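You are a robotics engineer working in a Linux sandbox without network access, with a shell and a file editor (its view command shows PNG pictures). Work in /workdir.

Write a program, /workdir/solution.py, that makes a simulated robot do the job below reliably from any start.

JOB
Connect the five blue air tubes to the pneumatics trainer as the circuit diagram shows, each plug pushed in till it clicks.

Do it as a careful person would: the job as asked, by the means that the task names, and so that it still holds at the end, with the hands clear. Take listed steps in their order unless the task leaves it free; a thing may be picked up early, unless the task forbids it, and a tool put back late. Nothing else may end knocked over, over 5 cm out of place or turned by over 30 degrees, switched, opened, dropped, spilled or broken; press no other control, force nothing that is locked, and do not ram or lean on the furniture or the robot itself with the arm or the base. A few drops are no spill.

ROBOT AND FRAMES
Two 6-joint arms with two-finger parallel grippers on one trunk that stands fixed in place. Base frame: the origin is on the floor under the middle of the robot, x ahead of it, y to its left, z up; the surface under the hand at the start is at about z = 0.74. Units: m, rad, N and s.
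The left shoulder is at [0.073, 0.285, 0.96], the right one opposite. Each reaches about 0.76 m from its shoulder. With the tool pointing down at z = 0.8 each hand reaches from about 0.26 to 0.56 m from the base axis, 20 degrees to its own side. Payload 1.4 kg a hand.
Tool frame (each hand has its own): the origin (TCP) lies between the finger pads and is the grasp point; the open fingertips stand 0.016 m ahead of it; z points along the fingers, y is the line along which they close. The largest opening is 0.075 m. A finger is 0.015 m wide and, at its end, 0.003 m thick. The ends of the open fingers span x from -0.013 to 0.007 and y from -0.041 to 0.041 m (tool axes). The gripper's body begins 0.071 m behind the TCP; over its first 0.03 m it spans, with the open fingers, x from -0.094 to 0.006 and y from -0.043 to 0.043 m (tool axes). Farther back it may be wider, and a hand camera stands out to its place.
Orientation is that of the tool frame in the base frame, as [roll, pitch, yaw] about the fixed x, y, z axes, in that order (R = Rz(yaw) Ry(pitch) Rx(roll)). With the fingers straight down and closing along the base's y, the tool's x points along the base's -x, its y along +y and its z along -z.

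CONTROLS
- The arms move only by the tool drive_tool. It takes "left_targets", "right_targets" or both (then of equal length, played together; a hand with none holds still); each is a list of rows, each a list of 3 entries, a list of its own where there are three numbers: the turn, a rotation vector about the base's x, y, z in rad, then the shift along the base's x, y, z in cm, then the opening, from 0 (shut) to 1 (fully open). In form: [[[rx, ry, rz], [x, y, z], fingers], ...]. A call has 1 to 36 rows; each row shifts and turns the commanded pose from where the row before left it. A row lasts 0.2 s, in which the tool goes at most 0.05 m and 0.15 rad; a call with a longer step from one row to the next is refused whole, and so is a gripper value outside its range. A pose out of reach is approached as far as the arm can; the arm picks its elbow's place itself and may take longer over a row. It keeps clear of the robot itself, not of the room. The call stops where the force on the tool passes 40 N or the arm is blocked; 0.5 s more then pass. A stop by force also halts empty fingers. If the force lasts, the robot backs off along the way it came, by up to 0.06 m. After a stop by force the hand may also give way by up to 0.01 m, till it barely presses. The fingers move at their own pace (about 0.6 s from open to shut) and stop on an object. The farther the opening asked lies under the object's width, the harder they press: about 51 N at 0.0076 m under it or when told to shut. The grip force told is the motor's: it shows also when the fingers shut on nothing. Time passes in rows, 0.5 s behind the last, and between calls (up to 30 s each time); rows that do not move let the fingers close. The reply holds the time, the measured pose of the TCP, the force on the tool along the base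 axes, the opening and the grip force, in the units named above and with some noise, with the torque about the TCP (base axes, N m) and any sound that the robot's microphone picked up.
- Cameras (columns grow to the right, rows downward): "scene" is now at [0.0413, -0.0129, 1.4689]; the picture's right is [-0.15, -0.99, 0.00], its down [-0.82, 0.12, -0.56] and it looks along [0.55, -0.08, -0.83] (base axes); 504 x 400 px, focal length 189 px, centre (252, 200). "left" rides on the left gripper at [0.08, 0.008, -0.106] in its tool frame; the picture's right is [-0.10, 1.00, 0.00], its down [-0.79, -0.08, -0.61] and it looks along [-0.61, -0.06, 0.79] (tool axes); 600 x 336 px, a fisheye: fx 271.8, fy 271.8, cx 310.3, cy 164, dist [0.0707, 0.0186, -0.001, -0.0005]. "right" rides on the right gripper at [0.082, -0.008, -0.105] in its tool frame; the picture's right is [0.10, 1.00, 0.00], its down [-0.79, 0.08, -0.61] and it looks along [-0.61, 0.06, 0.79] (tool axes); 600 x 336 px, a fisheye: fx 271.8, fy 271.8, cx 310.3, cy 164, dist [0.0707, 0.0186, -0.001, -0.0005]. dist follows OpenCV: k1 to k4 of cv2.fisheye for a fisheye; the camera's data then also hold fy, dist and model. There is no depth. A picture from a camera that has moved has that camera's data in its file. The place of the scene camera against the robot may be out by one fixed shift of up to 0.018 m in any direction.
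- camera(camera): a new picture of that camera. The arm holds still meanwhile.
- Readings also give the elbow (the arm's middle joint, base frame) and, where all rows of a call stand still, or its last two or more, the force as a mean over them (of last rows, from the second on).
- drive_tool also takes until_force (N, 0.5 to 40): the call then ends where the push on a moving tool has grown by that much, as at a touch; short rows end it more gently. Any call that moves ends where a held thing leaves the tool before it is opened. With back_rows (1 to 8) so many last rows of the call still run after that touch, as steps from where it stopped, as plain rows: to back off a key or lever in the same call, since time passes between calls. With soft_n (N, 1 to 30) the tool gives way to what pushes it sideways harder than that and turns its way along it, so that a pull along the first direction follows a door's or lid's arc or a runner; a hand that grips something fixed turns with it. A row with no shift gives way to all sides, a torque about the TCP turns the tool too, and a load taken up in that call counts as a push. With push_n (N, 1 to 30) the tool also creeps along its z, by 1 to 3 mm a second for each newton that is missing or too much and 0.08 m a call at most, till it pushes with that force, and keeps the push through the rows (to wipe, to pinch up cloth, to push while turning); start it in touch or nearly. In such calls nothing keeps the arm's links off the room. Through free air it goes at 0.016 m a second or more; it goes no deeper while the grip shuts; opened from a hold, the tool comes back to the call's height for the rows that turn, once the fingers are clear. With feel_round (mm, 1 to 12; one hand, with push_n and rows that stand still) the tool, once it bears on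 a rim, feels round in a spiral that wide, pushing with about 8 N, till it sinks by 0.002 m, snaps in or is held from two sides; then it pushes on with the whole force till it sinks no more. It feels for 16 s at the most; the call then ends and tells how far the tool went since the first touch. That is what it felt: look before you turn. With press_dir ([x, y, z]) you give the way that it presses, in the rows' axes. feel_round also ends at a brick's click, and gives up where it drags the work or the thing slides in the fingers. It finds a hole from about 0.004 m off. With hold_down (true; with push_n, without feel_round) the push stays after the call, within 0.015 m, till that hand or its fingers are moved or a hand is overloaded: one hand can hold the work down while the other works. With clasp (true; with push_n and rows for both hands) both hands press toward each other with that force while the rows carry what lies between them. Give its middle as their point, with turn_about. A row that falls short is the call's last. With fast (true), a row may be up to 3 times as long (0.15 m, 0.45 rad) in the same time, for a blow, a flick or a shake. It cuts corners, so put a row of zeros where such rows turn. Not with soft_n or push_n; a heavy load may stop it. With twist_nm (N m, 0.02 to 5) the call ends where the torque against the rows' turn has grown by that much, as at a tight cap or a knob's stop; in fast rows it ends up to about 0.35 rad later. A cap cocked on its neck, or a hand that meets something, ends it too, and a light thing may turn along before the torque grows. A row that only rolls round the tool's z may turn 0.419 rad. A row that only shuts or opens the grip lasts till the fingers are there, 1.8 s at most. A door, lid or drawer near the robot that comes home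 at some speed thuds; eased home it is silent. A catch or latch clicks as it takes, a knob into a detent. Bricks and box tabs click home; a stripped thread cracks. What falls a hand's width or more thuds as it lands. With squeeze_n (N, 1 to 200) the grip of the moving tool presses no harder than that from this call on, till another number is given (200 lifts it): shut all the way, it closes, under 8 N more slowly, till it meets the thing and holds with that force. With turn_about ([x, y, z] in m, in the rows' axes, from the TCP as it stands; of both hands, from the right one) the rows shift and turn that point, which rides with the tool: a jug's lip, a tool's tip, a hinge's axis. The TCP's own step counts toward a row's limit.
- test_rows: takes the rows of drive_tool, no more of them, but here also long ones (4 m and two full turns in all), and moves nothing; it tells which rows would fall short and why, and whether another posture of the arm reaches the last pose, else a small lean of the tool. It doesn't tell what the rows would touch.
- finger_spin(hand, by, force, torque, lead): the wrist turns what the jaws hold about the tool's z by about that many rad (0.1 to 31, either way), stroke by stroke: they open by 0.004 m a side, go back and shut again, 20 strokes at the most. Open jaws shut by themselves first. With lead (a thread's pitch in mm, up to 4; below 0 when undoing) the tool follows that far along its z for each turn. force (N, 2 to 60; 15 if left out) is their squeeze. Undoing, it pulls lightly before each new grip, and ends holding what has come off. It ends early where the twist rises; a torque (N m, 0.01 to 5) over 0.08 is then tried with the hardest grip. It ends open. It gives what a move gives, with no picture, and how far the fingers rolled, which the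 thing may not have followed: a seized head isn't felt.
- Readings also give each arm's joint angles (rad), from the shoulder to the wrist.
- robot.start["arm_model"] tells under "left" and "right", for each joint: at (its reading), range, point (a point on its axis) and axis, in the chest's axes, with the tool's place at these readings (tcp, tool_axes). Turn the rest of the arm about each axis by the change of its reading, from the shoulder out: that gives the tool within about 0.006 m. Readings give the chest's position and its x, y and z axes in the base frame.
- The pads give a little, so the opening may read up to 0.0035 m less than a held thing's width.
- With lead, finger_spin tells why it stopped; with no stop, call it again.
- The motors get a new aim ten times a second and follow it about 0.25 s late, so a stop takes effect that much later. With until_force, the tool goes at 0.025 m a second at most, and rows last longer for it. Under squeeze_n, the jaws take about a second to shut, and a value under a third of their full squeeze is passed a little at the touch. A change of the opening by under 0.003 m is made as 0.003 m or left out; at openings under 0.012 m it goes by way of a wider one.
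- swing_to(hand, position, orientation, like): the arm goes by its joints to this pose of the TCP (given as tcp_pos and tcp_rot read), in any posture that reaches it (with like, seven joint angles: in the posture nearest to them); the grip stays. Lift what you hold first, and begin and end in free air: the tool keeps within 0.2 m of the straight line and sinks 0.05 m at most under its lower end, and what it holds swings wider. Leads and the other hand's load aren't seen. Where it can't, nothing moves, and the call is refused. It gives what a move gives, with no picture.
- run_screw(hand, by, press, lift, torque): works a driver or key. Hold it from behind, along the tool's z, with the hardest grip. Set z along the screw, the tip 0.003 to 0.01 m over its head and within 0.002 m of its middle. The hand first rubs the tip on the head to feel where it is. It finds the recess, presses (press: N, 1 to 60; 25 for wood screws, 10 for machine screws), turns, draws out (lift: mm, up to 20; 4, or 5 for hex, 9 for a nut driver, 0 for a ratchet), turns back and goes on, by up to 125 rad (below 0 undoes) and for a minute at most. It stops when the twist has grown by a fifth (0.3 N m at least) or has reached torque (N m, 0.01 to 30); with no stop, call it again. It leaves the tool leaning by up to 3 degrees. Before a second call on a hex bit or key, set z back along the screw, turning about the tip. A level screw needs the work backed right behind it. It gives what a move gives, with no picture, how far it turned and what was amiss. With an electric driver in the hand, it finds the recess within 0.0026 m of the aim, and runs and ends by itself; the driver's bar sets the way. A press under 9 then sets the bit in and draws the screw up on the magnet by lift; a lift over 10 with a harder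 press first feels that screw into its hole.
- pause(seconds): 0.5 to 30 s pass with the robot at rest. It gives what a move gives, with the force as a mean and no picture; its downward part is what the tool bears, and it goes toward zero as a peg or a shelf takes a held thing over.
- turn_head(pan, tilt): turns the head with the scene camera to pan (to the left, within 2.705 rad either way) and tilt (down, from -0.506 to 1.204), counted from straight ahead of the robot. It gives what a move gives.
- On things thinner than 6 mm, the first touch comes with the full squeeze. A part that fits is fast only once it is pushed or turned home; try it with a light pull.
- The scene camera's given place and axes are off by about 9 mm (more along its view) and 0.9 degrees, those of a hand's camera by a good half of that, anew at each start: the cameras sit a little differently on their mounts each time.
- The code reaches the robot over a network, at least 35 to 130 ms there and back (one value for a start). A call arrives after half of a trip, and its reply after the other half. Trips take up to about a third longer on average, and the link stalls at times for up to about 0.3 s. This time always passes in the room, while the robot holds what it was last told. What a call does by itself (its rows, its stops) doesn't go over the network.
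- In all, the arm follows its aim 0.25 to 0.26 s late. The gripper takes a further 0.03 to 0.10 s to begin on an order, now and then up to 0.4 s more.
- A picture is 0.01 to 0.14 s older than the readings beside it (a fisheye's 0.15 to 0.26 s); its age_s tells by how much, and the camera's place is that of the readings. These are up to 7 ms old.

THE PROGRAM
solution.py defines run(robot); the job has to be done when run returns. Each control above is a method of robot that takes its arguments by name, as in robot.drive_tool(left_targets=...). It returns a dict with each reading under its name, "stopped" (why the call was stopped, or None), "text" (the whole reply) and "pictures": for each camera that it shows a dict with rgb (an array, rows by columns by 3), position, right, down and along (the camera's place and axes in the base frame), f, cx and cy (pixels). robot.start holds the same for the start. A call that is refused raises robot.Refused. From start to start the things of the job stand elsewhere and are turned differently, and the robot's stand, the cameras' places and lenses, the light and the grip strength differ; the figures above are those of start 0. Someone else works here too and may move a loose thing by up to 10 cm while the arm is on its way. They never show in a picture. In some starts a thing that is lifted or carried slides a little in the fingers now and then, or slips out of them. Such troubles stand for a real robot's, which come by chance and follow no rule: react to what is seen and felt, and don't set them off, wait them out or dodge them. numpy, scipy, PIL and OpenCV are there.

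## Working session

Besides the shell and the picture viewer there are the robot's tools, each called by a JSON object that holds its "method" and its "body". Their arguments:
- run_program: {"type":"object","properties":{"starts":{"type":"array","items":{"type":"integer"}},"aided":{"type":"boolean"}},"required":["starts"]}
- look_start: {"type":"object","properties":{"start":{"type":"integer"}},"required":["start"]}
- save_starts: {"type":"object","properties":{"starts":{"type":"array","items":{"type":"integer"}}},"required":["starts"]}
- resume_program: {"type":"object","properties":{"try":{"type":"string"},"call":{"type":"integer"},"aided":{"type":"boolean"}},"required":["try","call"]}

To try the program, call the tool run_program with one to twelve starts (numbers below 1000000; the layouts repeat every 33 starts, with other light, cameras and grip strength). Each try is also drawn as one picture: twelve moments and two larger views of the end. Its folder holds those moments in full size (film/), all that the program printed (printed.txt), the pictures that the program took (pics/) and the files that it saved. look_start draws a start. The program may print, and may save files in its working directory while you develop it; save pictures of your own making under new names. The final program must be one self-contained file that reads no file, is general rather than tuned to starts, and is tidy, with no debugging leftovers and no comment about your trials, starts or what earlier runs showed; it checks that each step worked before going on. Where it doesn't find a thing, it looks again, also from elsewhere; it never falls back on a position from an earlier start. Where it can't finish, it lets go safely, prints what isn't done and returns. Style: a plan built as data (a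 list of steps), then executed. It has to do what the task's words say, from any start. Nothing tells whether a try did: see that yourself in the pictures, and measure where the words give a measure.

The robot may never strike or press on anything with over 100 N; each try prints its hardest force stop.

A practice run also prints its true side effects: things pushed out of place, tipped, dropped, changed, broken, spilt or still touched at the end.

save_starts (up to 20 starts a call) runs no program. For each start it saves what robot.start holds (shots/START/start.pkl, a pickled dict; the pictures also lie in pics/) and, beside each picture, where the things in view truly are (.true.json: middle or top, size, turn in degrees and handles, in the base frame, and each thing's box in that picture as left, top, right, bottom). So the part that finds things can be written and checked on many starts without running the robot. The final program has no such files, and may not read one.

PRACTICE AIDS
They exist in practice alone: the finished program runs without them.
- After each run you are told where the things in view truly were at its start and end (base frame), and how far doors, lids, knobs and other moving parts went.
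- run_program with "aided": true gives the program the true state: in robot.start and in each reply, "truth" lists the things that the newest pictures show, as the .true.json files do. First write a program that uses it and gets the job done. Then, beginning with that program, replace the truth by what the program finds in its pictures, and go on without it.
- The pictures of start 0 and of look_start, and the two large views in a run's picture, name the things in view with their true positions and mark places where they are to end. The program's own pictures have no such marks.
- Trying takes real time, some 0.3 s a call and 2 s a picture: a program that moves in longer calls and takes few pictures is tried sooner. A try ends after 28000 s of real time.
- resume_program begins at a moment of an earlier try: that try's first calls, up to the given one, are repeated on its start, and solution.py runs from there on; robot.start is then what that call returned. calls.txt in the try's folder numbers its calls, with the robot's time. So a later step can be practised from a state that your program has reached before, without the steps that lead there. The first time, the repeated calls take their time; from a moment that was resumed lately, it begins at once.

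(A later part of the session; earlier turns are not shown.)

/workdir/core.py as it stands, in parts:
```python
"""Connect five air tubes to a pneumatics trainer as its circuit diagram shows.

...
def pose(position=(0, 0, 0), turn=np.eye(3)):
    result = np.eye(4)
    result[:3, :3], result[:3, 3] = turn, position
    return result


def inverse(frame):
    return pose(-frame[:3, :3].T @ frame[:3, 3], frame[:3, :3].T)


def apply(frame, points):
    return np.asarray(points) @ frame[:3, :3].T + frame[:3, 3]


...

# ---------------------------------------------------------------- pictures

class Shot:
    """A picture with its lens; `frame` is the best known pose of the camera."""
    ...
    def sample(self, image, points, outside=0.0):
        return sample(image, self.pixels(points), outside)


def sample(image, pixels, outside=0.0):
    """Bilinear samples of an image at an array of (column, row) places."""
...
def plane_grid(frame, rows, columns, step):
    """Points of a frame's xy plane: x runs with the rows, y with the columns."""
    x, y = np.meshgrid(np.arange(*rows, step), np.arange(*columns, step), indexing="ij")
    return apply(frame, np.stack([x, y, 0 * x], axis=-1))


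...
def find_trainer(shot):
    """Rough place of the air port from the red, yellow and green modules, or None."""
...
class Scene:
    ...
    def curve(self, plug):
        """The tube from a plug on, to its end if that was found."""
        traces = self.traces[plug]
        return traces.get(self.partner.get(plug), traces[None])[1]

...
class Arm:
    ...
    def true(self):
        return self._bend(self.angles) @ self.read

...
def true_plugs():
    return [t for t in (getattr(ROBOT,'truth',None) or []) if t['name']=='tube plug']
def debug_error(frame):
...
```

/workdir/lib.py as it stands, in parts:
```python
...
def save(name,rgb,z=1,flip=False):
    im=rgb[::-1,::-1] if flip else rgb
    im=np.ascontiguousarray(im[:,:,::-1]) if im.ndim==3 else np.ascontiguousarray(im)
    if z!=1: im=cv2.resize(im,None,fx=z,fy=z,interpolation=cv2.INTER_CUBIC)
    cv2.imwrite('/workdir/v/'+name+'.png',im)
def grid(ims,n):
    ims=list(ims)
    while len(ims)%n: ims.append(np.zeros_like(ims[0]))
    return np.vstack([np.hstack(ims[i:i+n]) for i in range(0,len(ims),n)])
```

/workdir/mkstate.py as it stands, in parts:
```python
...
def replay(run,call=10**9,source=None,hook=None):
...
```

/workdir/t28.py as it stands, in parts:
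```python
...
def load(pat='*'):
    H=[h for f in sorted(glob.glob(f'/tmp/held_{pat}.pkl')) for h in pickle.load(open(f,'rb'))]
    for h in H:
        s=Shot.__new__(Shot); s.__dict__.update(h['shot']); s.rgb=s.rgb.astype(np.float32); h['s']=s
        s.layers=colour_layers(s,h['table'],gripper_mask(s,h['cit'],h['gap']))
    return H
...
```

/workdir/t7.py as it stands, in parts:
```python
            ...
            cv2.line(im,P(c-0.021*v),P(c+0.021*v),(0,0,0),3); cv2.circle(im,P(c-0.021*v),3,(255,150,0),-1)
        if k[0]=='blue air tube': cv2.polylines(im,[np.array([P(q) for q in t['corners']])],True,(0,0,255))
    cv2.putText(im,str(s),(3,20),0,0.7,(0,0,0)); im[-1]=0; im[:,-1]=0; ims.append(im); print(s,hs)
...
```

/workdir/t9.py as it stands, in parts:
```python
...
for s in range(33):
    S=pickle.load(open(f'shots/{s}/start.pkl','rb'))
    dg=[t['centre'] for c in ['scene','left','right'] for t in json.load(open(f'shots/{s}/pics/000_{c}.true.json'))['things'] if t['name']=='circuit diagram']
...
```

```bash
cd /workdir; cat src/1_calib.py
```

```text
# ---------------------------------------------------------------- calibration

def find_trainer(shot):
    """Rough place of the air port from the red, yellow and green modules, or None."""
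    step = 0.005
    points = plane_grid(pose([0, 0, TABLE_HEIGHT + 0.065]), (0.25, 0.9), (-0.75, 0.75), step)
    red, green, blue = np.moveaxis(np.log(shot.sample(shot.rgb, points, 100.0) + 10), -1, 0)
    modules = [(red - green, -0.003, 0.05), (np.minimum(red, green) - blue, -0.267, 0.08),
               (green - np.maximum(red, blue), -0.381, 0.08)]
    score = 1.0
    for colour, y, width in modules:
        smooth = cv2.blur(colour, (int(width / step) | 1, 9))
        inside, *around = [np.roll(smooth, (-round((0.02 + dx) / step), -round((y + dy) / step)), (0, 1))
                           for dx, dy in ((0, 0), (0, width), (0, -width), (-0.08, 0))]
        score = score * np.cbrt(np.maximum(inside - np.max(around, 0), 0))
    if score.max() < 0.15:
        return None
    x, y, _ = points.reshape(-1, 3)[score.argmax()]
    return np.array([x, y, TABLE_HEIGHT + PORT_HEIGHT])


def colours_around(rgb, places, radius):
    """The module colour that surrounds each place in a picture."""
    circle = radius * direction(np.arange(16) * np.pi / 8)[:, :2]
    red, green, blue = np.moveaxis(np.log(sample(rgb, places[:, None] + circle) + 10), -1, 0)
    shares = [np.median(excess, -1) for excess in
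              (red - green - 0.55, np.minimum(red, green) - blue - 0.7, green - red - 0.2, 0 * red)]
    return np.array(["red", "yellow", "green", "grey"])[np.argmax(shares, 0)]


def find_ports(shot, trainer):
    """Pixels and module colours of blue discs with a dark bore near the trainer's front."""
    step = 0.0008
    front = trainer @ pose(turn=rotation(np.pi / 2 * Y_AXIS))
    points = plane_grid(front, (-0.09, 0.09), (PORT_Y[-1] - 0.09, 0.09), step)
    rgb = blurred(shot.sample(shot.rgb, points), 0.0009 / step)
    light, blue = np.log(rgb[..., 2] + 10), blueness(rgb)
    disc = ring_samples(light, 0.005 / step)
    outside = np.median(ring_samples(blue, 0.012 / step), 0)
    plausible = ((disc.min(0) - light > 0.12)
                 & (ring_samples(blue, 0.005 / step).min(0) - outside > 0.05))
    bores = peaks(blurred(light, 0.003 / step) - blurred(light, 0.001 / step), plausible, 9)[:20]
    return (shot.pixels(sample(points.astype(np.float32), bores)),
            colours_around(rgb, bores, 0.016 / step))


def find_dots(shot, board):
    """Pixels and box colours of white dots near the diagram's board."""
    step = 0.0008
    points = plane_grid(board, (-0.09, 0.09), (-0.42, 0.42), step)
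    rgb = shot.sample(shot.rgb, points)
    light = blurred(np.log(rgb.min(-1) + 30), 0.001 / step)
    rim = np.minimum(ring_samples(light, 0.0065 / step, 12), ring_samples(light, 0.008 / step, 12))
    plausible = ring_samples(light, 0.0022 / step).min(0) - rim.max(0) > 0.15
    white = np.maximum(light - cv2.dilate(light, np.ones((11, 11), np.uint8)) + 0.3, 0)
    dots = peaks(blurred(white, 0.003 / step), plausible, 9)[:25]
    return (shot.pixels(sample(points.astype(np.float32), dots)),
            colours_around(rgb, dots, 0.010 / step))


def find_fingertips(shot, backdrop, camera_in_tool):
    """Pixels of both open fingertips in a grey picture, or None."""
    tips = []
    for side in (-1, 1):
        tip = shot.pixels(FINGERTIP * [1, side, 1], camera_in_tool)
        outline = shot.pixels(FINGER_OUTLINE * [1, side, 1], camera_in_tool) - tip
        fine = np.zeros((21 * 8, 21 * 8), np.uint8)
        cv2.fillPoly(fine, [np.round((outline + [10.5, 7.5]) * 8 - 0.5).astype(np.int32)], 255)
        wedge = cv2.resize(fine, (21, 21), interpolation=cv2.INTER_AREA).astype(np.float32)
        corner = np.round(tip).astype(int) - 60
        window = backdrop[corner[1]:corner[1] + 121, corner[0]:corner[0] + 121]
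        match = cv2.matchTemplate(-window, wedge, cv2.TM_CCOEFF_NORMED)
        places = peaks(match, match > 0.88, 15)
        if not len(places):
            return None
        tips.append(corner + places[0] + [10, 7])
    return np.array(tips)


def associate(expected, covariance, found, odds):
    """The likeliest joint matching of landmarks to detections: its log odds and index pairs."""
    count = len(expected)
    each = np.arange(count)

    def gains(mean, spread, free):
        blocks = spread.reshape(count, 2, count, 2)[each, :, each, :] + 1e-6 * np.eye(2)
        gap = found[None] - mean.reshape(count, 1, 2)
        distance = np.einsum("nmi,nij,nmj->nm", gap, np.linalg.inv(blocks), gap)
        gain = odds - 0.5 * (distance + np.log(abs(np.linalg.det(blocks)))[:, None])
        return np.where(free & (distance < 14), gain, -np.inf)

    def grow(i, j):
        mean, spread, free = expected.ravel(), covariance, np.isfinite(odds)
        total, pairs = first[i, j], []
        while True:
            pairs.append((i, j))
            free[i], free[:, j] = False, False
            rows = slice(2 * i, 2 * i + 2)
            weight = spread[:, rows] @ np.linalg.inv(spread[rows, rows])
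            mean, spread = mean + weight @ (found[j] - mean[rows]), spread - weight @ spread[rows]
            gain = gains(mean, spread, free)
            i, j = np.unravel_index(gain.argmax(), gain.shape)
            if gain[i, j] < 0:
                return total, pairs
            total += gain[i, j]

    first = gains(expected.ravel(), covariance, np.isfinite(odds))
    seeds = np.argwhere(np.isfinite(first))
    seeds = seeds[np.argsort(-first[tuple(seeds.T)])[:50]]
    return max((grow(*seed) for seed in seeds), default=(0, []))


@dataclass
class Sighting:
    """Ports and diagram dots (landmarks 0 to 9 and 10 to 19) seen in one picture."""
    side: str
    shot: Shot
    posture: Posture
    landmarks: list = field(default_factory=list)
    pixels: np.ndarray = None
    linear: tuple = None


class Calibration:
    """Joint estimate of the trainer, the diagram, and each arm's and camera's errors.

    World values: the trainer's x, y, z, yaw and, against it, the diagram's.
    Arm values: six joint offsets, the flex of four joints per N m, the lean
    of the arm's base, and the turn and shift of the camera on its mount.
    In its usual posture an arm's joint errors turn the tool without shifting it.
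    """

    WORLD_SPREAD = [0.03, 0.03, 0.002, 0.012, 0.02, 0.1, 0.002, 0.06]
    ARM_MEAN = [0] * 6 + [0.0008, 0.00043, 0.005, 0] + [0] * 9
    ARM_SPREAD = ([0.009, 0.007, 0.008, 0.05, 0.025, 0.045] + [0.0004, 0.0004, 0.0015, 0.0015]
                  + [0.003, 0.004, 0.001] + [0.007] * 3 + [0.004, 0.004, 0.008])
    WORLD, ARMS = np.arange(8), {"left": np.arange(8, 27), "right": np.arange(27, 46)}
    JOINT_PLAY = np.array([0.002, 0.0005, 0.0005, 0.001, 0.0012, 0.001])
    PIXEL_NOISE = 0.35

    def __init__(self, air_port, usual):
        self.usual = usual
        self.prior = np.r_[air_port, 0, 0.157, -0.3, 0.112, 0, self.ARM_MEAN, self.ARM_MEAN]
        self.spread = np.r_[self.WORLD_SPREAD, self.ARM_SPREAD, self.ARM_SPREAD]
        self.values, self.covariance = self.prior.copy(), np.diag(self.spread ** 2)
        self.sightings, self.fingertips = [], {}

    @staticmethod
    def _frames(world):
        trainer = pose(world[:3], rotation(world[3] * Z_AXIS))
        lean = rotation(world[7] * Z_AXIS) @ rotation((np.pi / 2 + DIAGRAM_LEAN) * Y_AXIS)
        return trainer, trainer @ pose(world[4:7], lean)

    def _bend(self, side, arm, posture, play=0.0):
        usual, flex = self.usual[side], np.r_[0, arm[6:10], 0]
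        motion = shifted(turn_about(posture.points[0], arm[10:13]),
                         -usual.levers @ (arm[:6] + flex * usual.torques))
        for point, axis, error in zip(posture.points, posture.axes, arm[:6] + flex * posture.torques + play):
            motion = motion @ turn_about(point, axis * error)
        return motion

    @staticmethod
    def _mount(arm):
        return pose(arm[16:19], rotation(arm[13:16]))

    @property
    def trainer(self):
        return self._frames(self.values)[0]

    @property
    def table(self):
        """The trainer's frame, lowered to the table top."""
        return shifted(self.trainer, -PORT_HEIGHT * Z_AXIS)

    @property
    def board(self):
        """The diagram's frame: x runs down the board, y along its row of dots."""
        return self._frames(self.values)[1]

    def bend(self, side, posture, play=0.0):
        """The motion that carries a read pose into the true one."""
        return self._bend(side, self.values[self.ARMS[side]], posture, play)

    def mount(self, side):
        return self._mount(self.values[self.ARMS[side]])

    def _expect(self, sighting):
        """Expected pixels of all landmarks, and their slopes against the values."""
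        def project(values):
            trainer, board = self._frames(values)
            arm = values[len(self.WORLD):]
            camera = (self._bend(sighting.side, arm, sighting.posture) @ sighting.shot.read_frame
                      @ self._mount(arm))
            landmarks = np.vstack([apply(trainer, PORTS), apply(board, DOTS)])
            return sighting.shot.pixels(landmarks, camera).ravel()

        if sighting.linear is None or abs(sighting.linear[0] - self.values).max() > 0.002:
            used = np.r_[self.WORLD, self.ARMS[sighting.side]]
            pixels, local = jacobian(project, self.values[used])
            slope = np.zeros((len(pixels), len(self.values)))
            slope[:, used] = local
            sighting.linear = (self.values, pixels, slope)
        values, pixels, slope = sighting.linear
        return pixels + slope @ (self.values - values), slope

    def _noise(self, side, slope, pixel_noise):
        play = self.JOINT_PLAY * slope[:, self.ARMS[side][:6]]
        return play @ play.T + pixel_noise ** 2 * np.eye(len(slope))

    def _term(self, sighting):
        """Residuals, slopes and noise of one sighting."""
        expected, slope = self._expect(sighting)
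        rows = (2 * np.array(sighting.landmarks)[:, None] + [0, 1]).ravel()
        return (sighting.pixels.ravel() - expected[rows], slope[rows],
                self._noise(sighting.side, slope[rows], self.PIXEL_NOISE))

    def _fingertip_term(self, side):
        shot, camera_in_tool, tips = self.fingertips[side]

        def project(values):
            camera = camera_in_tool @ self._mount(values[self.ARMS[side]])
            return shot.pixels(FINGERTIP * [[1, -1, 1], [1, 1, 1]], camera).ravel()

        expected, slope = jacobian(project, self.values)
        return tips.ravel() - expected, slope, self.PIXEL_NOISE ** 2 * np.eye(4)

    def _solve(self):
        for _ in range(2):
            information = np.diag(self.spread ** -2.0)
            pull = information @ (self.prior - self.values)
            for residual, slope, noise in itertools.chain(
                    map(self._term, self.sightings), map(self._fingertip_term, self.fingertips)):
                weighted = np.linalg.solve(noise, slope).T
                information, pull = information + weighted @ slope, pull + weighted @ residual
            self.covariance = np.linalg.inv(information)
            self.values = self.values + self.covariance @ pull

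    def add_fingertips(self, side, shot, camera_in_tool, tips):
        self.fingertips[side] = (shot, camera_in_tool, tips)
        self._solve()

    def play(self, sighting):
        """How far each joint stood off the model when the picture was taken."""
        if not sighting.landmarks:
            return np.zeros(6)
        residual, slope, noise = self._term(sighting)
        joints = slope[:, self.ARMS[sighting.side][:6]]
        return self.JOINT_PLAY ** 2 * (joints.T @ np.linalg.solve(noise, residual))

    def place(self, sighting):
        """Give the sighting's picture its best known camera pose."""
        sighting.shot.frame = (self.bend(sighting.side, sighting.posture, self.play(sighting))
                               @ sighting.shot.read_frame @ self.mount(sighting.side))

    def _detect(self, shot, wanted):
        """Detected pixels, and the log odds that each shows each wanted landmark."""
        found, colours = find_ports(shot, self.trainer)
        same_kind = (np.arange(len(wanted)) < len(PORTS))[:, None].repeat(len(found), 1)
        if wanted[len(PORTS):].any():
            dots, dot_colours = find_dots(shot, self.board)
            is_dot = (np.arange(len(wanted)) >= len(PORTS))[:, None].repeat(len(dots), 1)
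            found, colours = np.vstack([found, dots]), np.r_[colours, dot_colours]
            same_kind = np.hstack([same_kind, is_dot])
        odds = np.where(np.array(2 * PORT_COLOURS)[:, None] == colours, 9.0, 3.0)
        return found, np.where(same_kind & wanted[:, None], odds, -np.inf)

    def learn(self, sighting, wanted):
        """Look for the wanted landmarks in a picture and improve the estimate by them."""
        values, covariance, earlier = self.values, self.covariance, self.sightings
        familiar = sum(other.side == sighting.side for other in earlier) >= 4
        for pixel_noise in (0.6,) if familiar else (1.5, 0.6):
            self.place(sighting)
            found, odds = self._detect(sighting.shot, wanted)
            expected, slope = self._expect(sighting)
            spread = slope @ covariance @ slope.T + self._noise(sighting.side, slope, pixel_noise)
            gain, pairs = associate((expected + slope @ (values - self.values)).reshape(-1, 2),
                                    spread, found, odds)
            if gain < (5 if familiar else 25):
                self.values, self.covariance, self.sightings = values, covariance, earlier
                sighting.landmarks = []
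                break
            sighting.landmarks = [i for i, _ in pairs]
            sighting.pixels = found[[j for _, j in pairs]]
            self.sightings = earlier + [sighting]
            self._solve()
        self.place(sighting)


# ---------------------------------------------------------------- the diagram

def pairings(items):
    """Every way to split the items into pairs."""
    if not items:
        yield []
    for k in range(1, len(items)):
        for rest in pairings(items[1:k] + items[k + 1:]):
            yield [(items[0], items[k])] + rest


def read_diagram(shots, board):
    """The pairs of ports that the blue arcs join, or None if they are not clear."""
    step, top, half_width = 0.001, -0.01, 0.22
    points = plane_grid(board, (top, 0.16), (-half_width, half_width), step)
    ink = np.zeros(points.shape[:2], np.float32)
    for shot in shots:
        ridges = cv2.morphologyEx(blueness(shot.sample(shot.rgb, points)), cv2.MORPH_TOPHAT,
                                  np.ones((11, 11), np.uint8))
        ink = np.maximum(ink, np.clip((ridges - 0.04) / 0.06, 0, 1))
    angles = np.linspace(0, np.pi, 60)
    leads, depths = np.meshgrid([0.010, 0.015, 0.020], np.arange(0.015, 0.13, 0.001))
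    down = leads[..., None] + depths[..., None] * np.sin(angles)
    cover = {}
    for a, b in itertools.combinations(range(len(DOTS)), 2):
        along = DOTS[a, 1] + (DOTS[b, 1] - DOTS[a, 1]) * (1 - np.cos(angles)) / 2 + 0 * down
        cover[a, b] = sample(ink, np.stack([along + half_width, down - top], -1) / step).mean(-1).max()
    best, second = sorted(pairings(list(range(len(DOTS)))),
                          key=lambda pairs: -sum(cover[pair] for pair in pairs))[:2]
    lead = sum(cover[pair] for pair in best) - sum(cover[pair] for pair in second)
    debug("diagram", best, [cover[p] for p in best], lead)
    return best if min(cover[pair] for pair in best) > 0.8 and lead > 0.25 else None
```

```bash
cd /workdir; cat > t31.py <<'E'
import json,numpy as np,cv2,lib,pickle
from core import *
ims=[]; L={}
for s in range(33):
    P={}; D=None;TB={}
    for cam in ('scene','left','right'):
        for t in json.load(open(f'shots/{s}/pics/000_{cam}.true.json'))['things']:
            if t['name']=='tube plug': P[tuple(t['centre'])]=t
            if t['name']=='circuit diagram': D=t
            if t['name']=='blue air tube': TB[tuple(t['centre'])]=t
    st=pickle.load(open(f'shots/{s}/start.pkl','rb'))
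    tr=find_trainer(Shot(st['pictures']['scene']))
    L[s]=(list(P.values()),tr,D)
    if tr is None: tr=np.zeros(3)
    print(s,tr[:2].round(3),' '.join('%4d,%4d%s'%(1e3*(t['centre'][0]-tr[0]),1e3*(t['centre'][1]-tr[1]),' |'[i%2]) for i,t in enumerate(P.values())))
    sh=Shot(st['pictures']['scene']); pts=plane_grid(pose([0,0,0.743]),(0.15,0.6),(-0.55,0.55),0.003)
    im=np.ascontiguousarray(np.clip(sh.sample(sh.rgb,pts),0,255).astype(np.uint8)[::-1,::-1]); cv2.putText(im,str(s),(3,14),0,0.5,(255,255,0),2); ims.append(im)
lib.save('a',lib.grid(ims,5),1)
E
export OMP_NUM_THREADS=1; python3 t31.py
```

```text
0 [0.53 0.22]  -92,  55   -98, -27|  -78,-162  -120,-237|   -8,-206    -6,-290|  -16,-337   -30,-420|  -26,-580   -50,-660|
1 [0. 0.]  390, 338   395, 254|  377, 211   389, 128|  401,  23   398, -61|  358,-101   342,-184|  447,-244   439,-327|
2 [0.55  0.295]  -75, -57   -76,-141| -178,-192  -173,-276|  -36,-286   -29,-370| -132,-390  -130,-474| -161,-538  -165,-622|
3 [0.555 0.3  ]  -49,  78   -81,   0| -187,-222  -192,-305|  -52,-278   -39,-361| -115,-375  -142,-455| -107,-542   -94,-625|
4 [0.5   0.365]  -35,  22   -69, -54|  -97,-123   -69,-202|  -82,-252   -60,-321| -151,-506  -166,-526| -105,-564   -61,-636|
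5 [0.555 0.3  ] -135,  27  -133, -56| -126,-108  -134,-192|  -95,-276   -72,-357| -196,-353  -192,-387| -191,-463  -223,-527|
6 [0.5  0.33]  -71,  26   -81, -57|   -7, -75   -35,-154|  -11,-261   -26,-343|  -37,-409   -23,-489| -135,-581  -146,-596|
7 [0.555 0.245] -162, -40  -165,-123|  -27, -45   -74,-114|  -97,-269  -124,-349| -142,-399  -166,-480|  -42,-593   -33,-676|
8 [0.56  0.315] -127,   0  -160, -78| -198,-242  -195,-298|  -62,-278  -104,-354| -138,-417  -178,-488| -137,-540  -140,-624|
9 [0.53 0.25] -125, -42  -102,-121|  -37,-120   -49,-203| -110,-226   -73,-301|  -68,-427  -100,-505|  -78,-577   -45,-654|
10 [0.535 0.21 ]  -20,  79   -48,   0|  -74,-124   -33,-197|  -45,-290   -45,-374| -123,-378  -134,-462|  -32,-493   -34,-577|
11 [0. 0.]  400, 307   449, 239|  432, 181   472, 107|  399,  23   414,   7|  498,-144   510,-232|  412,-293   453,-366|
12 [0.565 0.32 ]  -47,  -6   -89, -78|  -66,-230   -59,-315|  -52,-285   -51,-356| -151,-428  -118,-505| -110,-615   -90,-696|
13 [0. 0.]  426, 350   454, 271|  407, 154   376,  76|  452,  20   497, -50|  410, -29   422,-112|  459,-217   487,-296|
14 [0.56 0.34] -140,  43  -100, -30| -151,-206  -166,-296|  -48,-172   -72,-253| -160,-373  -187,-452|  -87,-430   -37,-497|
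15 [0. 0.]  410, 334   466, 267|  456, 139   401,  88|  496,  75   510,  -8|  433, -93   459,-164|  467,-144   456,-222|
16 [0. 0.]  462, 420   442, 338|  432, 250   389, 178|  425, 108   419,  25|  447, -36   413,-113|  411,-221   437,-300|
17 [0.58 0.31] -134,  14   -90, -61| -125,-144  -173,-196| -108,-279   -91,-361| -145,-452  -106,-527| -175,-575  -167,-658|
18 [0.525 0.325] -165, -26  -157,-109|  -91,-237   -83,-317|  -28,-396   -77,-483|  -59,-409   -29,-523| -104,-605  -108,-689|
19 [0.48 0.21] -142, -81  -114,-133|  -67,-224  -150,-337|  -35,-258   -17,-352| -173,-358  -126,-388| -129,-496  -195,-551|
20 [0.535 0.295] -124,  56  -159, -20|  -35,-135   -35,-219|  -39,-267   -27,-350| -111,-397  -126,-480|  -71,-526   -95,-606|
21 [0. 0.]  499, 382   522, 301|  510, 190   500, 107|  464,  41   460, -46|  420, -20   385, -83|  515,-207   521,-291|
22 [0.465 0.26 ]  -47,  56   -52, -27|  -76,-150  -103,-228|  -18,-195   -38,-276|  -32,-431   -68,-507|  -98,-553  -123,-633|
23 [0. 0.]  447, 365   458, 281|  523, 249   478, 177|  455,  67   499,  -4|  458,-105   432,-149|  422,-254   408,-337|
24 [0.55 0.33] -186,  -7  -142, -79|  -77,-251   -39,-325| -123,-289  -111,-372| -156,-331  -201,-401| -111,-480  -141,-559|
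25 [0.575 0.34 ] -186,  47  -142, -22| -195,-183  -201,-203|  -89,-189  -143,-254| -117,-395  -101,-445| -116,-601  -126,-628|
26 [0.465 0.22 ]  -67,  -9   -70, -93| -149,-166  -111,-241|  -53,-306   -21,-384|  -96,-404  -141,-481|  -28,-481   -47,-563|
27 [0. 0.]  479, 478   473, 394|  392, 273   413, 192|  522, 222   490, 145|  431, 114   437,  30|  495,-211   475,-293|
28 [0. 0.]  462, 353   477, 271|  470, 187   460, 122|  514,  45   475, -30|  479, -86   440,-161|  524,-260   499,-340|
29 [0.485 0.4  ]  -96,  37  -100, -14|  -92, -80  -111,-160|  -51,-254  -102,-321| -191,-312  -137,-376| -112,-519   -88,-600|
30 [0.53  0.315]  -17,  17   -23, -66|  -84,-133   -62,-181|   -5,-160   -11,-245|  -72,-435  -100,-514| -161,-539  -121,-613|
31 [0.54  0.265] -120, -58  -112,-162|  -42, -82   -15,-153|  -30,-205   -60,-284|  -18,-426   -70,-500|  -69,-452   -63,-536|
32 [0.545 0.325] -151, -14  -163, -97| -153,-164  -149,-248|  -65,-190   -22,-262|  -63,-426   -49,-509|  -87,-611   -96,-695|
```

View /workdir/v/a.png

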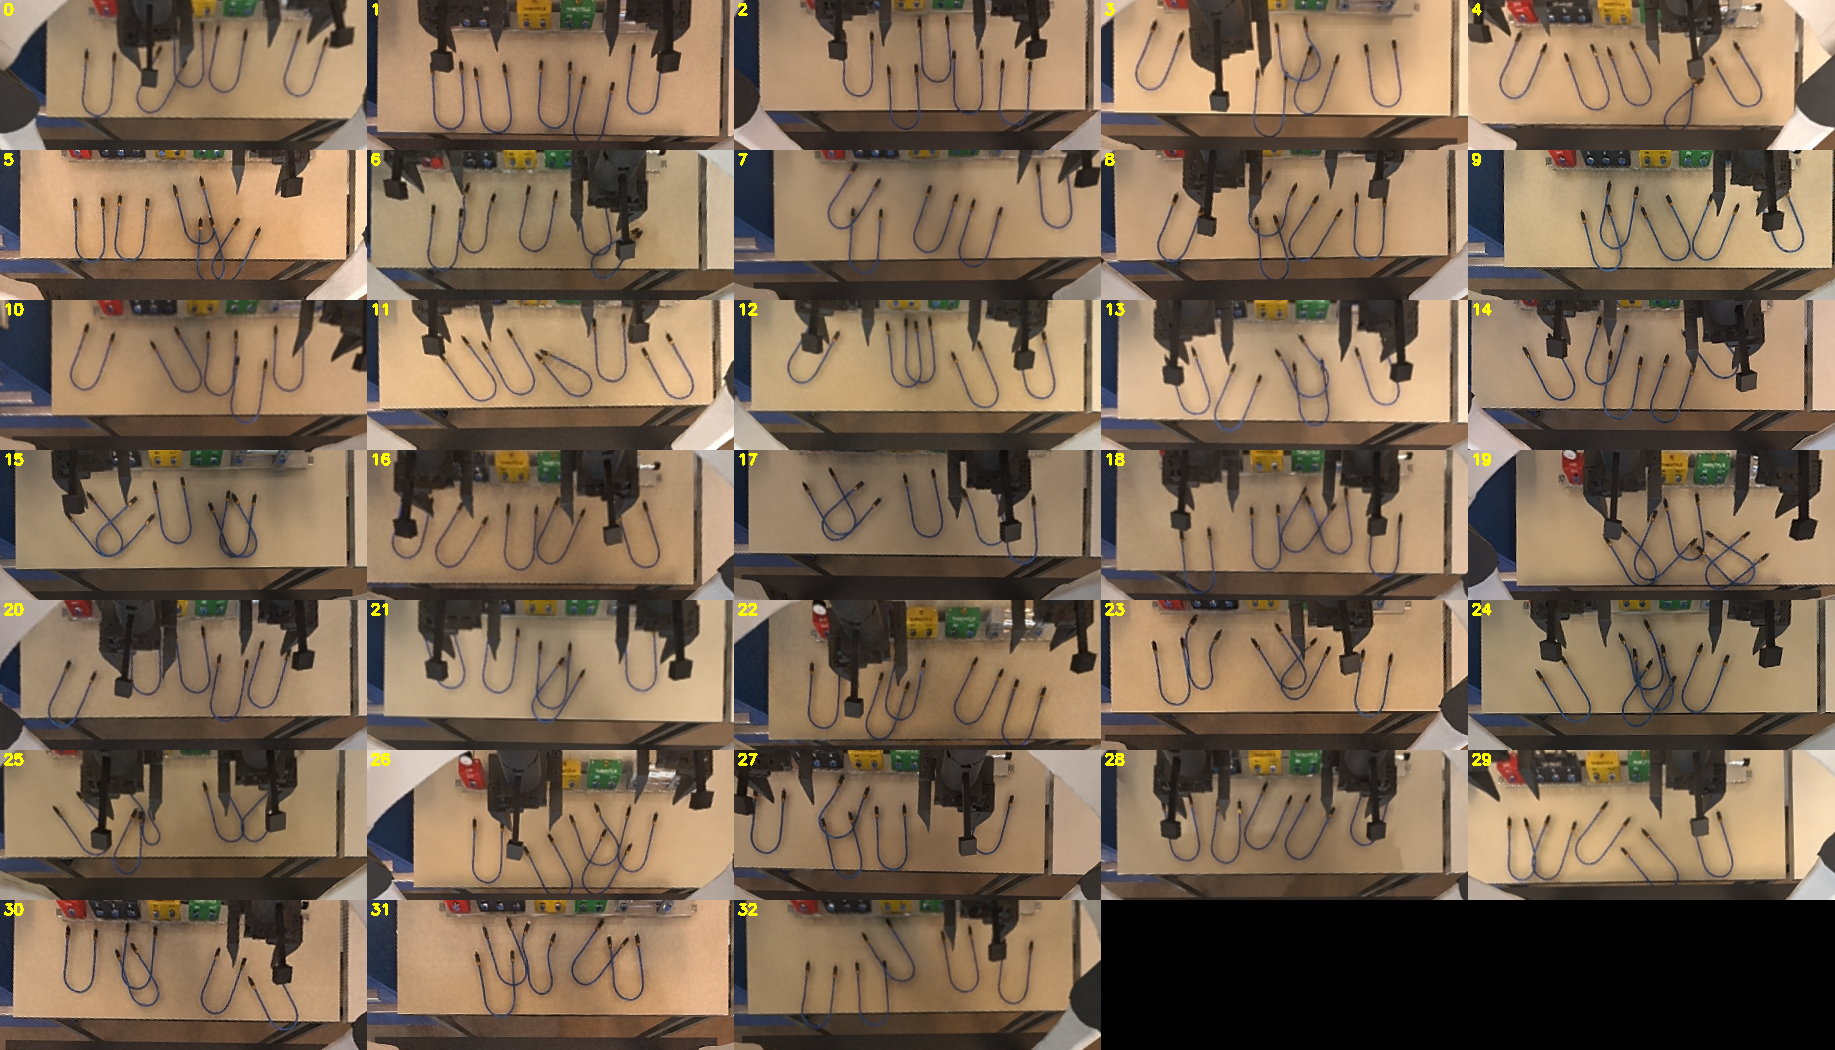

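```bash
cd /workdir; cat > t32.py <<'E'
import sys,pickle,numpy as np,mkstate
scenes=[]
def hook(m):
    m.debug_scene=lambda s:scenes.append(s)
m,out=mkstate.replay(sys.argv[1],hook=hook)
np.set_printoptions(linewidth=200)
for s in scenes[-1:]:
  for port,p in sorted(s.seated.items()):
    if s.partner.get(p) in s.traces[p]:
        c=m.apply(m.inverse(s.table),s.curve(p))*1e3
        print(port,' '.join('(%d,%d,%d)'%tuple(q) for q in c[::5]))
E
time python3 t32.py 022_start0; grep -E "partner|GRASP|TROUB|pulse|probe|stopp" runs/022_start0/notes.txt runs/022_start24/notes.txt -h| cut -c1-130 | grep -v "^[0-9]* probe"
```

```text
seated 10 calls 493
2 (-32,-125,45) (-61,-130,38) (-87,-144,34) (-111,-162,32) (-133,-182,32) (-149,-207,25) (-156,-235,23) (-151,-264,23) (-135,-289,28) (-113,-309,33) (-91,-328,37) (-68,-346,44) (-40,-355,47)
4 (-32,-242,45) (-62,-244,42) (-92,-246,37) (-120,-246,27) (-149,-246,18) (-174,-232,11) (-184,-205,6) (-177,-177,9) (-153,-162,18) (-124,-162,25) (-95,-166,33) (-67,-170,42) (-37,-170,45)
5 (-33,-287,45) (-61,-291,38) (-89,-299,30) (-115,-311,21) (-140,-325,14) (-158,-349,10) (-167,-377,7) (-161,-406,8) (-143,-429,17) (-119,-444,27) (-94,-457,34) (-66,-467,38) (-37,-473,44)
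6 (-33,-357,45) (-61,-348,44) (-87,-333,40) (-110,-315,37) (-133,-296,33) (-151,-272,29) (-156,-243,27) (-152,-213,27) (-139,-186,27) (-118,-165,29) (-94,-148,32) (-69,-134,39) (-40,-125,44)
8 (-33,-473,45) (-62,-471,41) (-90,-461,37) (-115,-447,27) (-139,-431,18) (-157,-409,10) (-165,-381,7) (-160,-352,10) (-143,-328,17) (-118,-314,24) (-91,-301,29) (-64,-292,37) (-36,-289,45)
9 (-32,-597,45) (-62,-600,40) (-90,-605,32) (-119,-609,25) (-148,-613,22) (-177,-609,17) (-196,-588,11) (-195,-558,7) (-178,-534,5) (-150,-523,5) (-121,-517,5) (-92,-508,5) (-64,-499,5)
57 GRASP (0, 1) left 0 [0.438 0.278 0.745] -0.0733 0.45 -0.01 0.03 0.2918
78 pulse 22 [ 6.6 -0.   2. ] False
79 pulse 26 [10.6 -0.   2.9] True
90 partner ok [-11.4 -91.2 -37.4] -6.5826
90 GRASP (0, 1) left 1 [0.515 0.114 0.743] -0.1149 0.45 -0.01 0.03 0.0
111 pulse 22 [12.8  0.8  1. ] True
125 GRASP (2, 6) left 2 [0.45  0.06  0.745] -0.4458 0.45 -0.01 0.03 0.0806
143 pulse 22 [9.5 0.6 1.4] True
156 partner ok [ -65.9 -136.3  -37.4] -34.1042
156 GRASP (2, 6) right 6 [ 0.459 -0.055  0.746] -0.5952 0.3 -0.014 0.024 0.38
196 pulse 22 [13.1  0.6  0.7] True
209 GRASP (3, 4) left 3 [0.521 0.013 0.747] -0.0761 0.45 -0.01 0.03 0.0907
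236 pulse 22 [9.9 0.8 0.6] True
252 partner ok [ -49.5 -125.3  -37.5] -27.9401
252 GRASP (3, 4) left 4 [ 0.475 -0.089  0.745] -0.4876 0.45 -0.01 0.019 0.22
264 TROUBLE the plug has slipped out of the fingers
279 partner ok [ -74.6 -127.3  -37.5] -38.6345
279 GRASP (3, 4) right 4 [ 0.45  -0.091  0.746] -0.6743 0.3 -0.014 0.019 1.6165
321 pulse 22 [12.6 -0.4  1. ] True
333 GRASP (5, 8) right 5 [ 0.511 -0.121  0.745] -0.1683 0.45 -0.01 0.019 1.1506
365 pulse 22 [ 9.9 -0.1  1.1] True
380 partner ok [ -53.1 -129.5  -37.5] -30.5353
380 GRASP (5, 8) right 8 [ 0.471 -0.212  0.745] -0.5329 0.45 -0.01 0.03 0.0
410 pulse 22 [12.4  2.2  1.4] True
423 GRASP (7, 9) right 9 [ 0.478 -0.44   0.744] -0.2966 0.45 -0.01 0.03 0.8819
445 pulse 22 [9.6 1.9 1.1] True
460 partner ok [-24.  105.1 -37.6] 15.7733
460 GRASP (7, 9) right 7 [ 0.497 -0.288  0.746] 0.2753 0.6 -0.014 0.019 0.6272
485 pulse 22 [ 7.1 -0.4  2.2] False
486 pulse 26 [10.9 -0.   2.7] True
51 GRASP (0, 1) left 0 [0.361 0.322 0.745] 0.5285 0.45 -0.01 0.03 0.0695
70 pulse 22 [11.3  1.7 -0.1] True
82 partner ok [ -32.7 -116.8  -37.5] -19.7026
82 GRASP (0, 1) left 1 [0.49  0.188 0.745] -0.3439 0.45 -0.01 0.03 0.0
99 pulse 22 [10.5 -0.9  0.6] True
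113 GRASP (2, 6) right 6 [0.511 0.003 0.742] 0.4605 0.45 -0.01 0.03 0.2243
139 pulse 22 [11.8 -0.5 -0.3] True
153 partner ok [-72.5 153.1 -37.7] 38.5961
153 GRASP (2, 6) left 2 [0.451 0.101 0.744] 0.6736 0.45 -0.01 0.03 0.0
194 pulse 22 [11.3 -0.6  0.1] True
206 GRASP (3, 4) left 3 [0.474 0.053 0.744] -0.2814 0.45 -0.01 0.03 0.3279
237 pulse 22 [11.8 -0.3 -0. ] True
249 partner ok [-139.6 -175.6  -37.7] -63.5689
249 GRASP (3, 4) left 4 [ 0.384 -0.042  0.745] -1.1095 0.45 -0.01 0.03 0.0
269 pulse 22 [11.3  0.2  0.5] True
283 GRASP (5, 8) left 5 [0.392 0.    0.746] -0.5798 0.45 -0.01 0.024 0.8761
312 pulse 22 [10.2  0.4  1.2] True
324 partner ok [ -90.6 -147.9  -37.6] -46.1952
324 GRASP (5, 8) right 8 [ 0.432 -0.132  0.745] -0.8063 0.3 -0.01 0.019 2.1927
353 pulse 22 [11.4 -1.6  0. ] True
366 GRASP (7, 9) right 9 [ 0.406 -0.229  0.746] -0.3751 0.45 -0.01 0.03 0.944
386 pulse 22 [11.  -2.7  0.2] True
399 partner ok [-78.7 148.6 -37.5] 42.5198
399 GRASP (7, 9) right 7 [ 0.445 -0.144  0.744] 0.7421 0.3 -0.006 0.019 6.8515
411 stopped right stopped in row 2 (right hand): the held thing left the tool; the commanded pose is now the measured one
411 TROUBLE the fingers did not close on the plug
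424 partner ok [-69.8 142.7 -37.5] 38.2796
424 GRASP (7, 9) right 7 [ 0.454 -0.151  0.744] 0.6681 0.6 -0.014 0.019 7.3256
452 pulse 22 [10.9 -2.2  0.8] True
real	1m0.904s
user	0m58.736s
sys	0m1.850s
```

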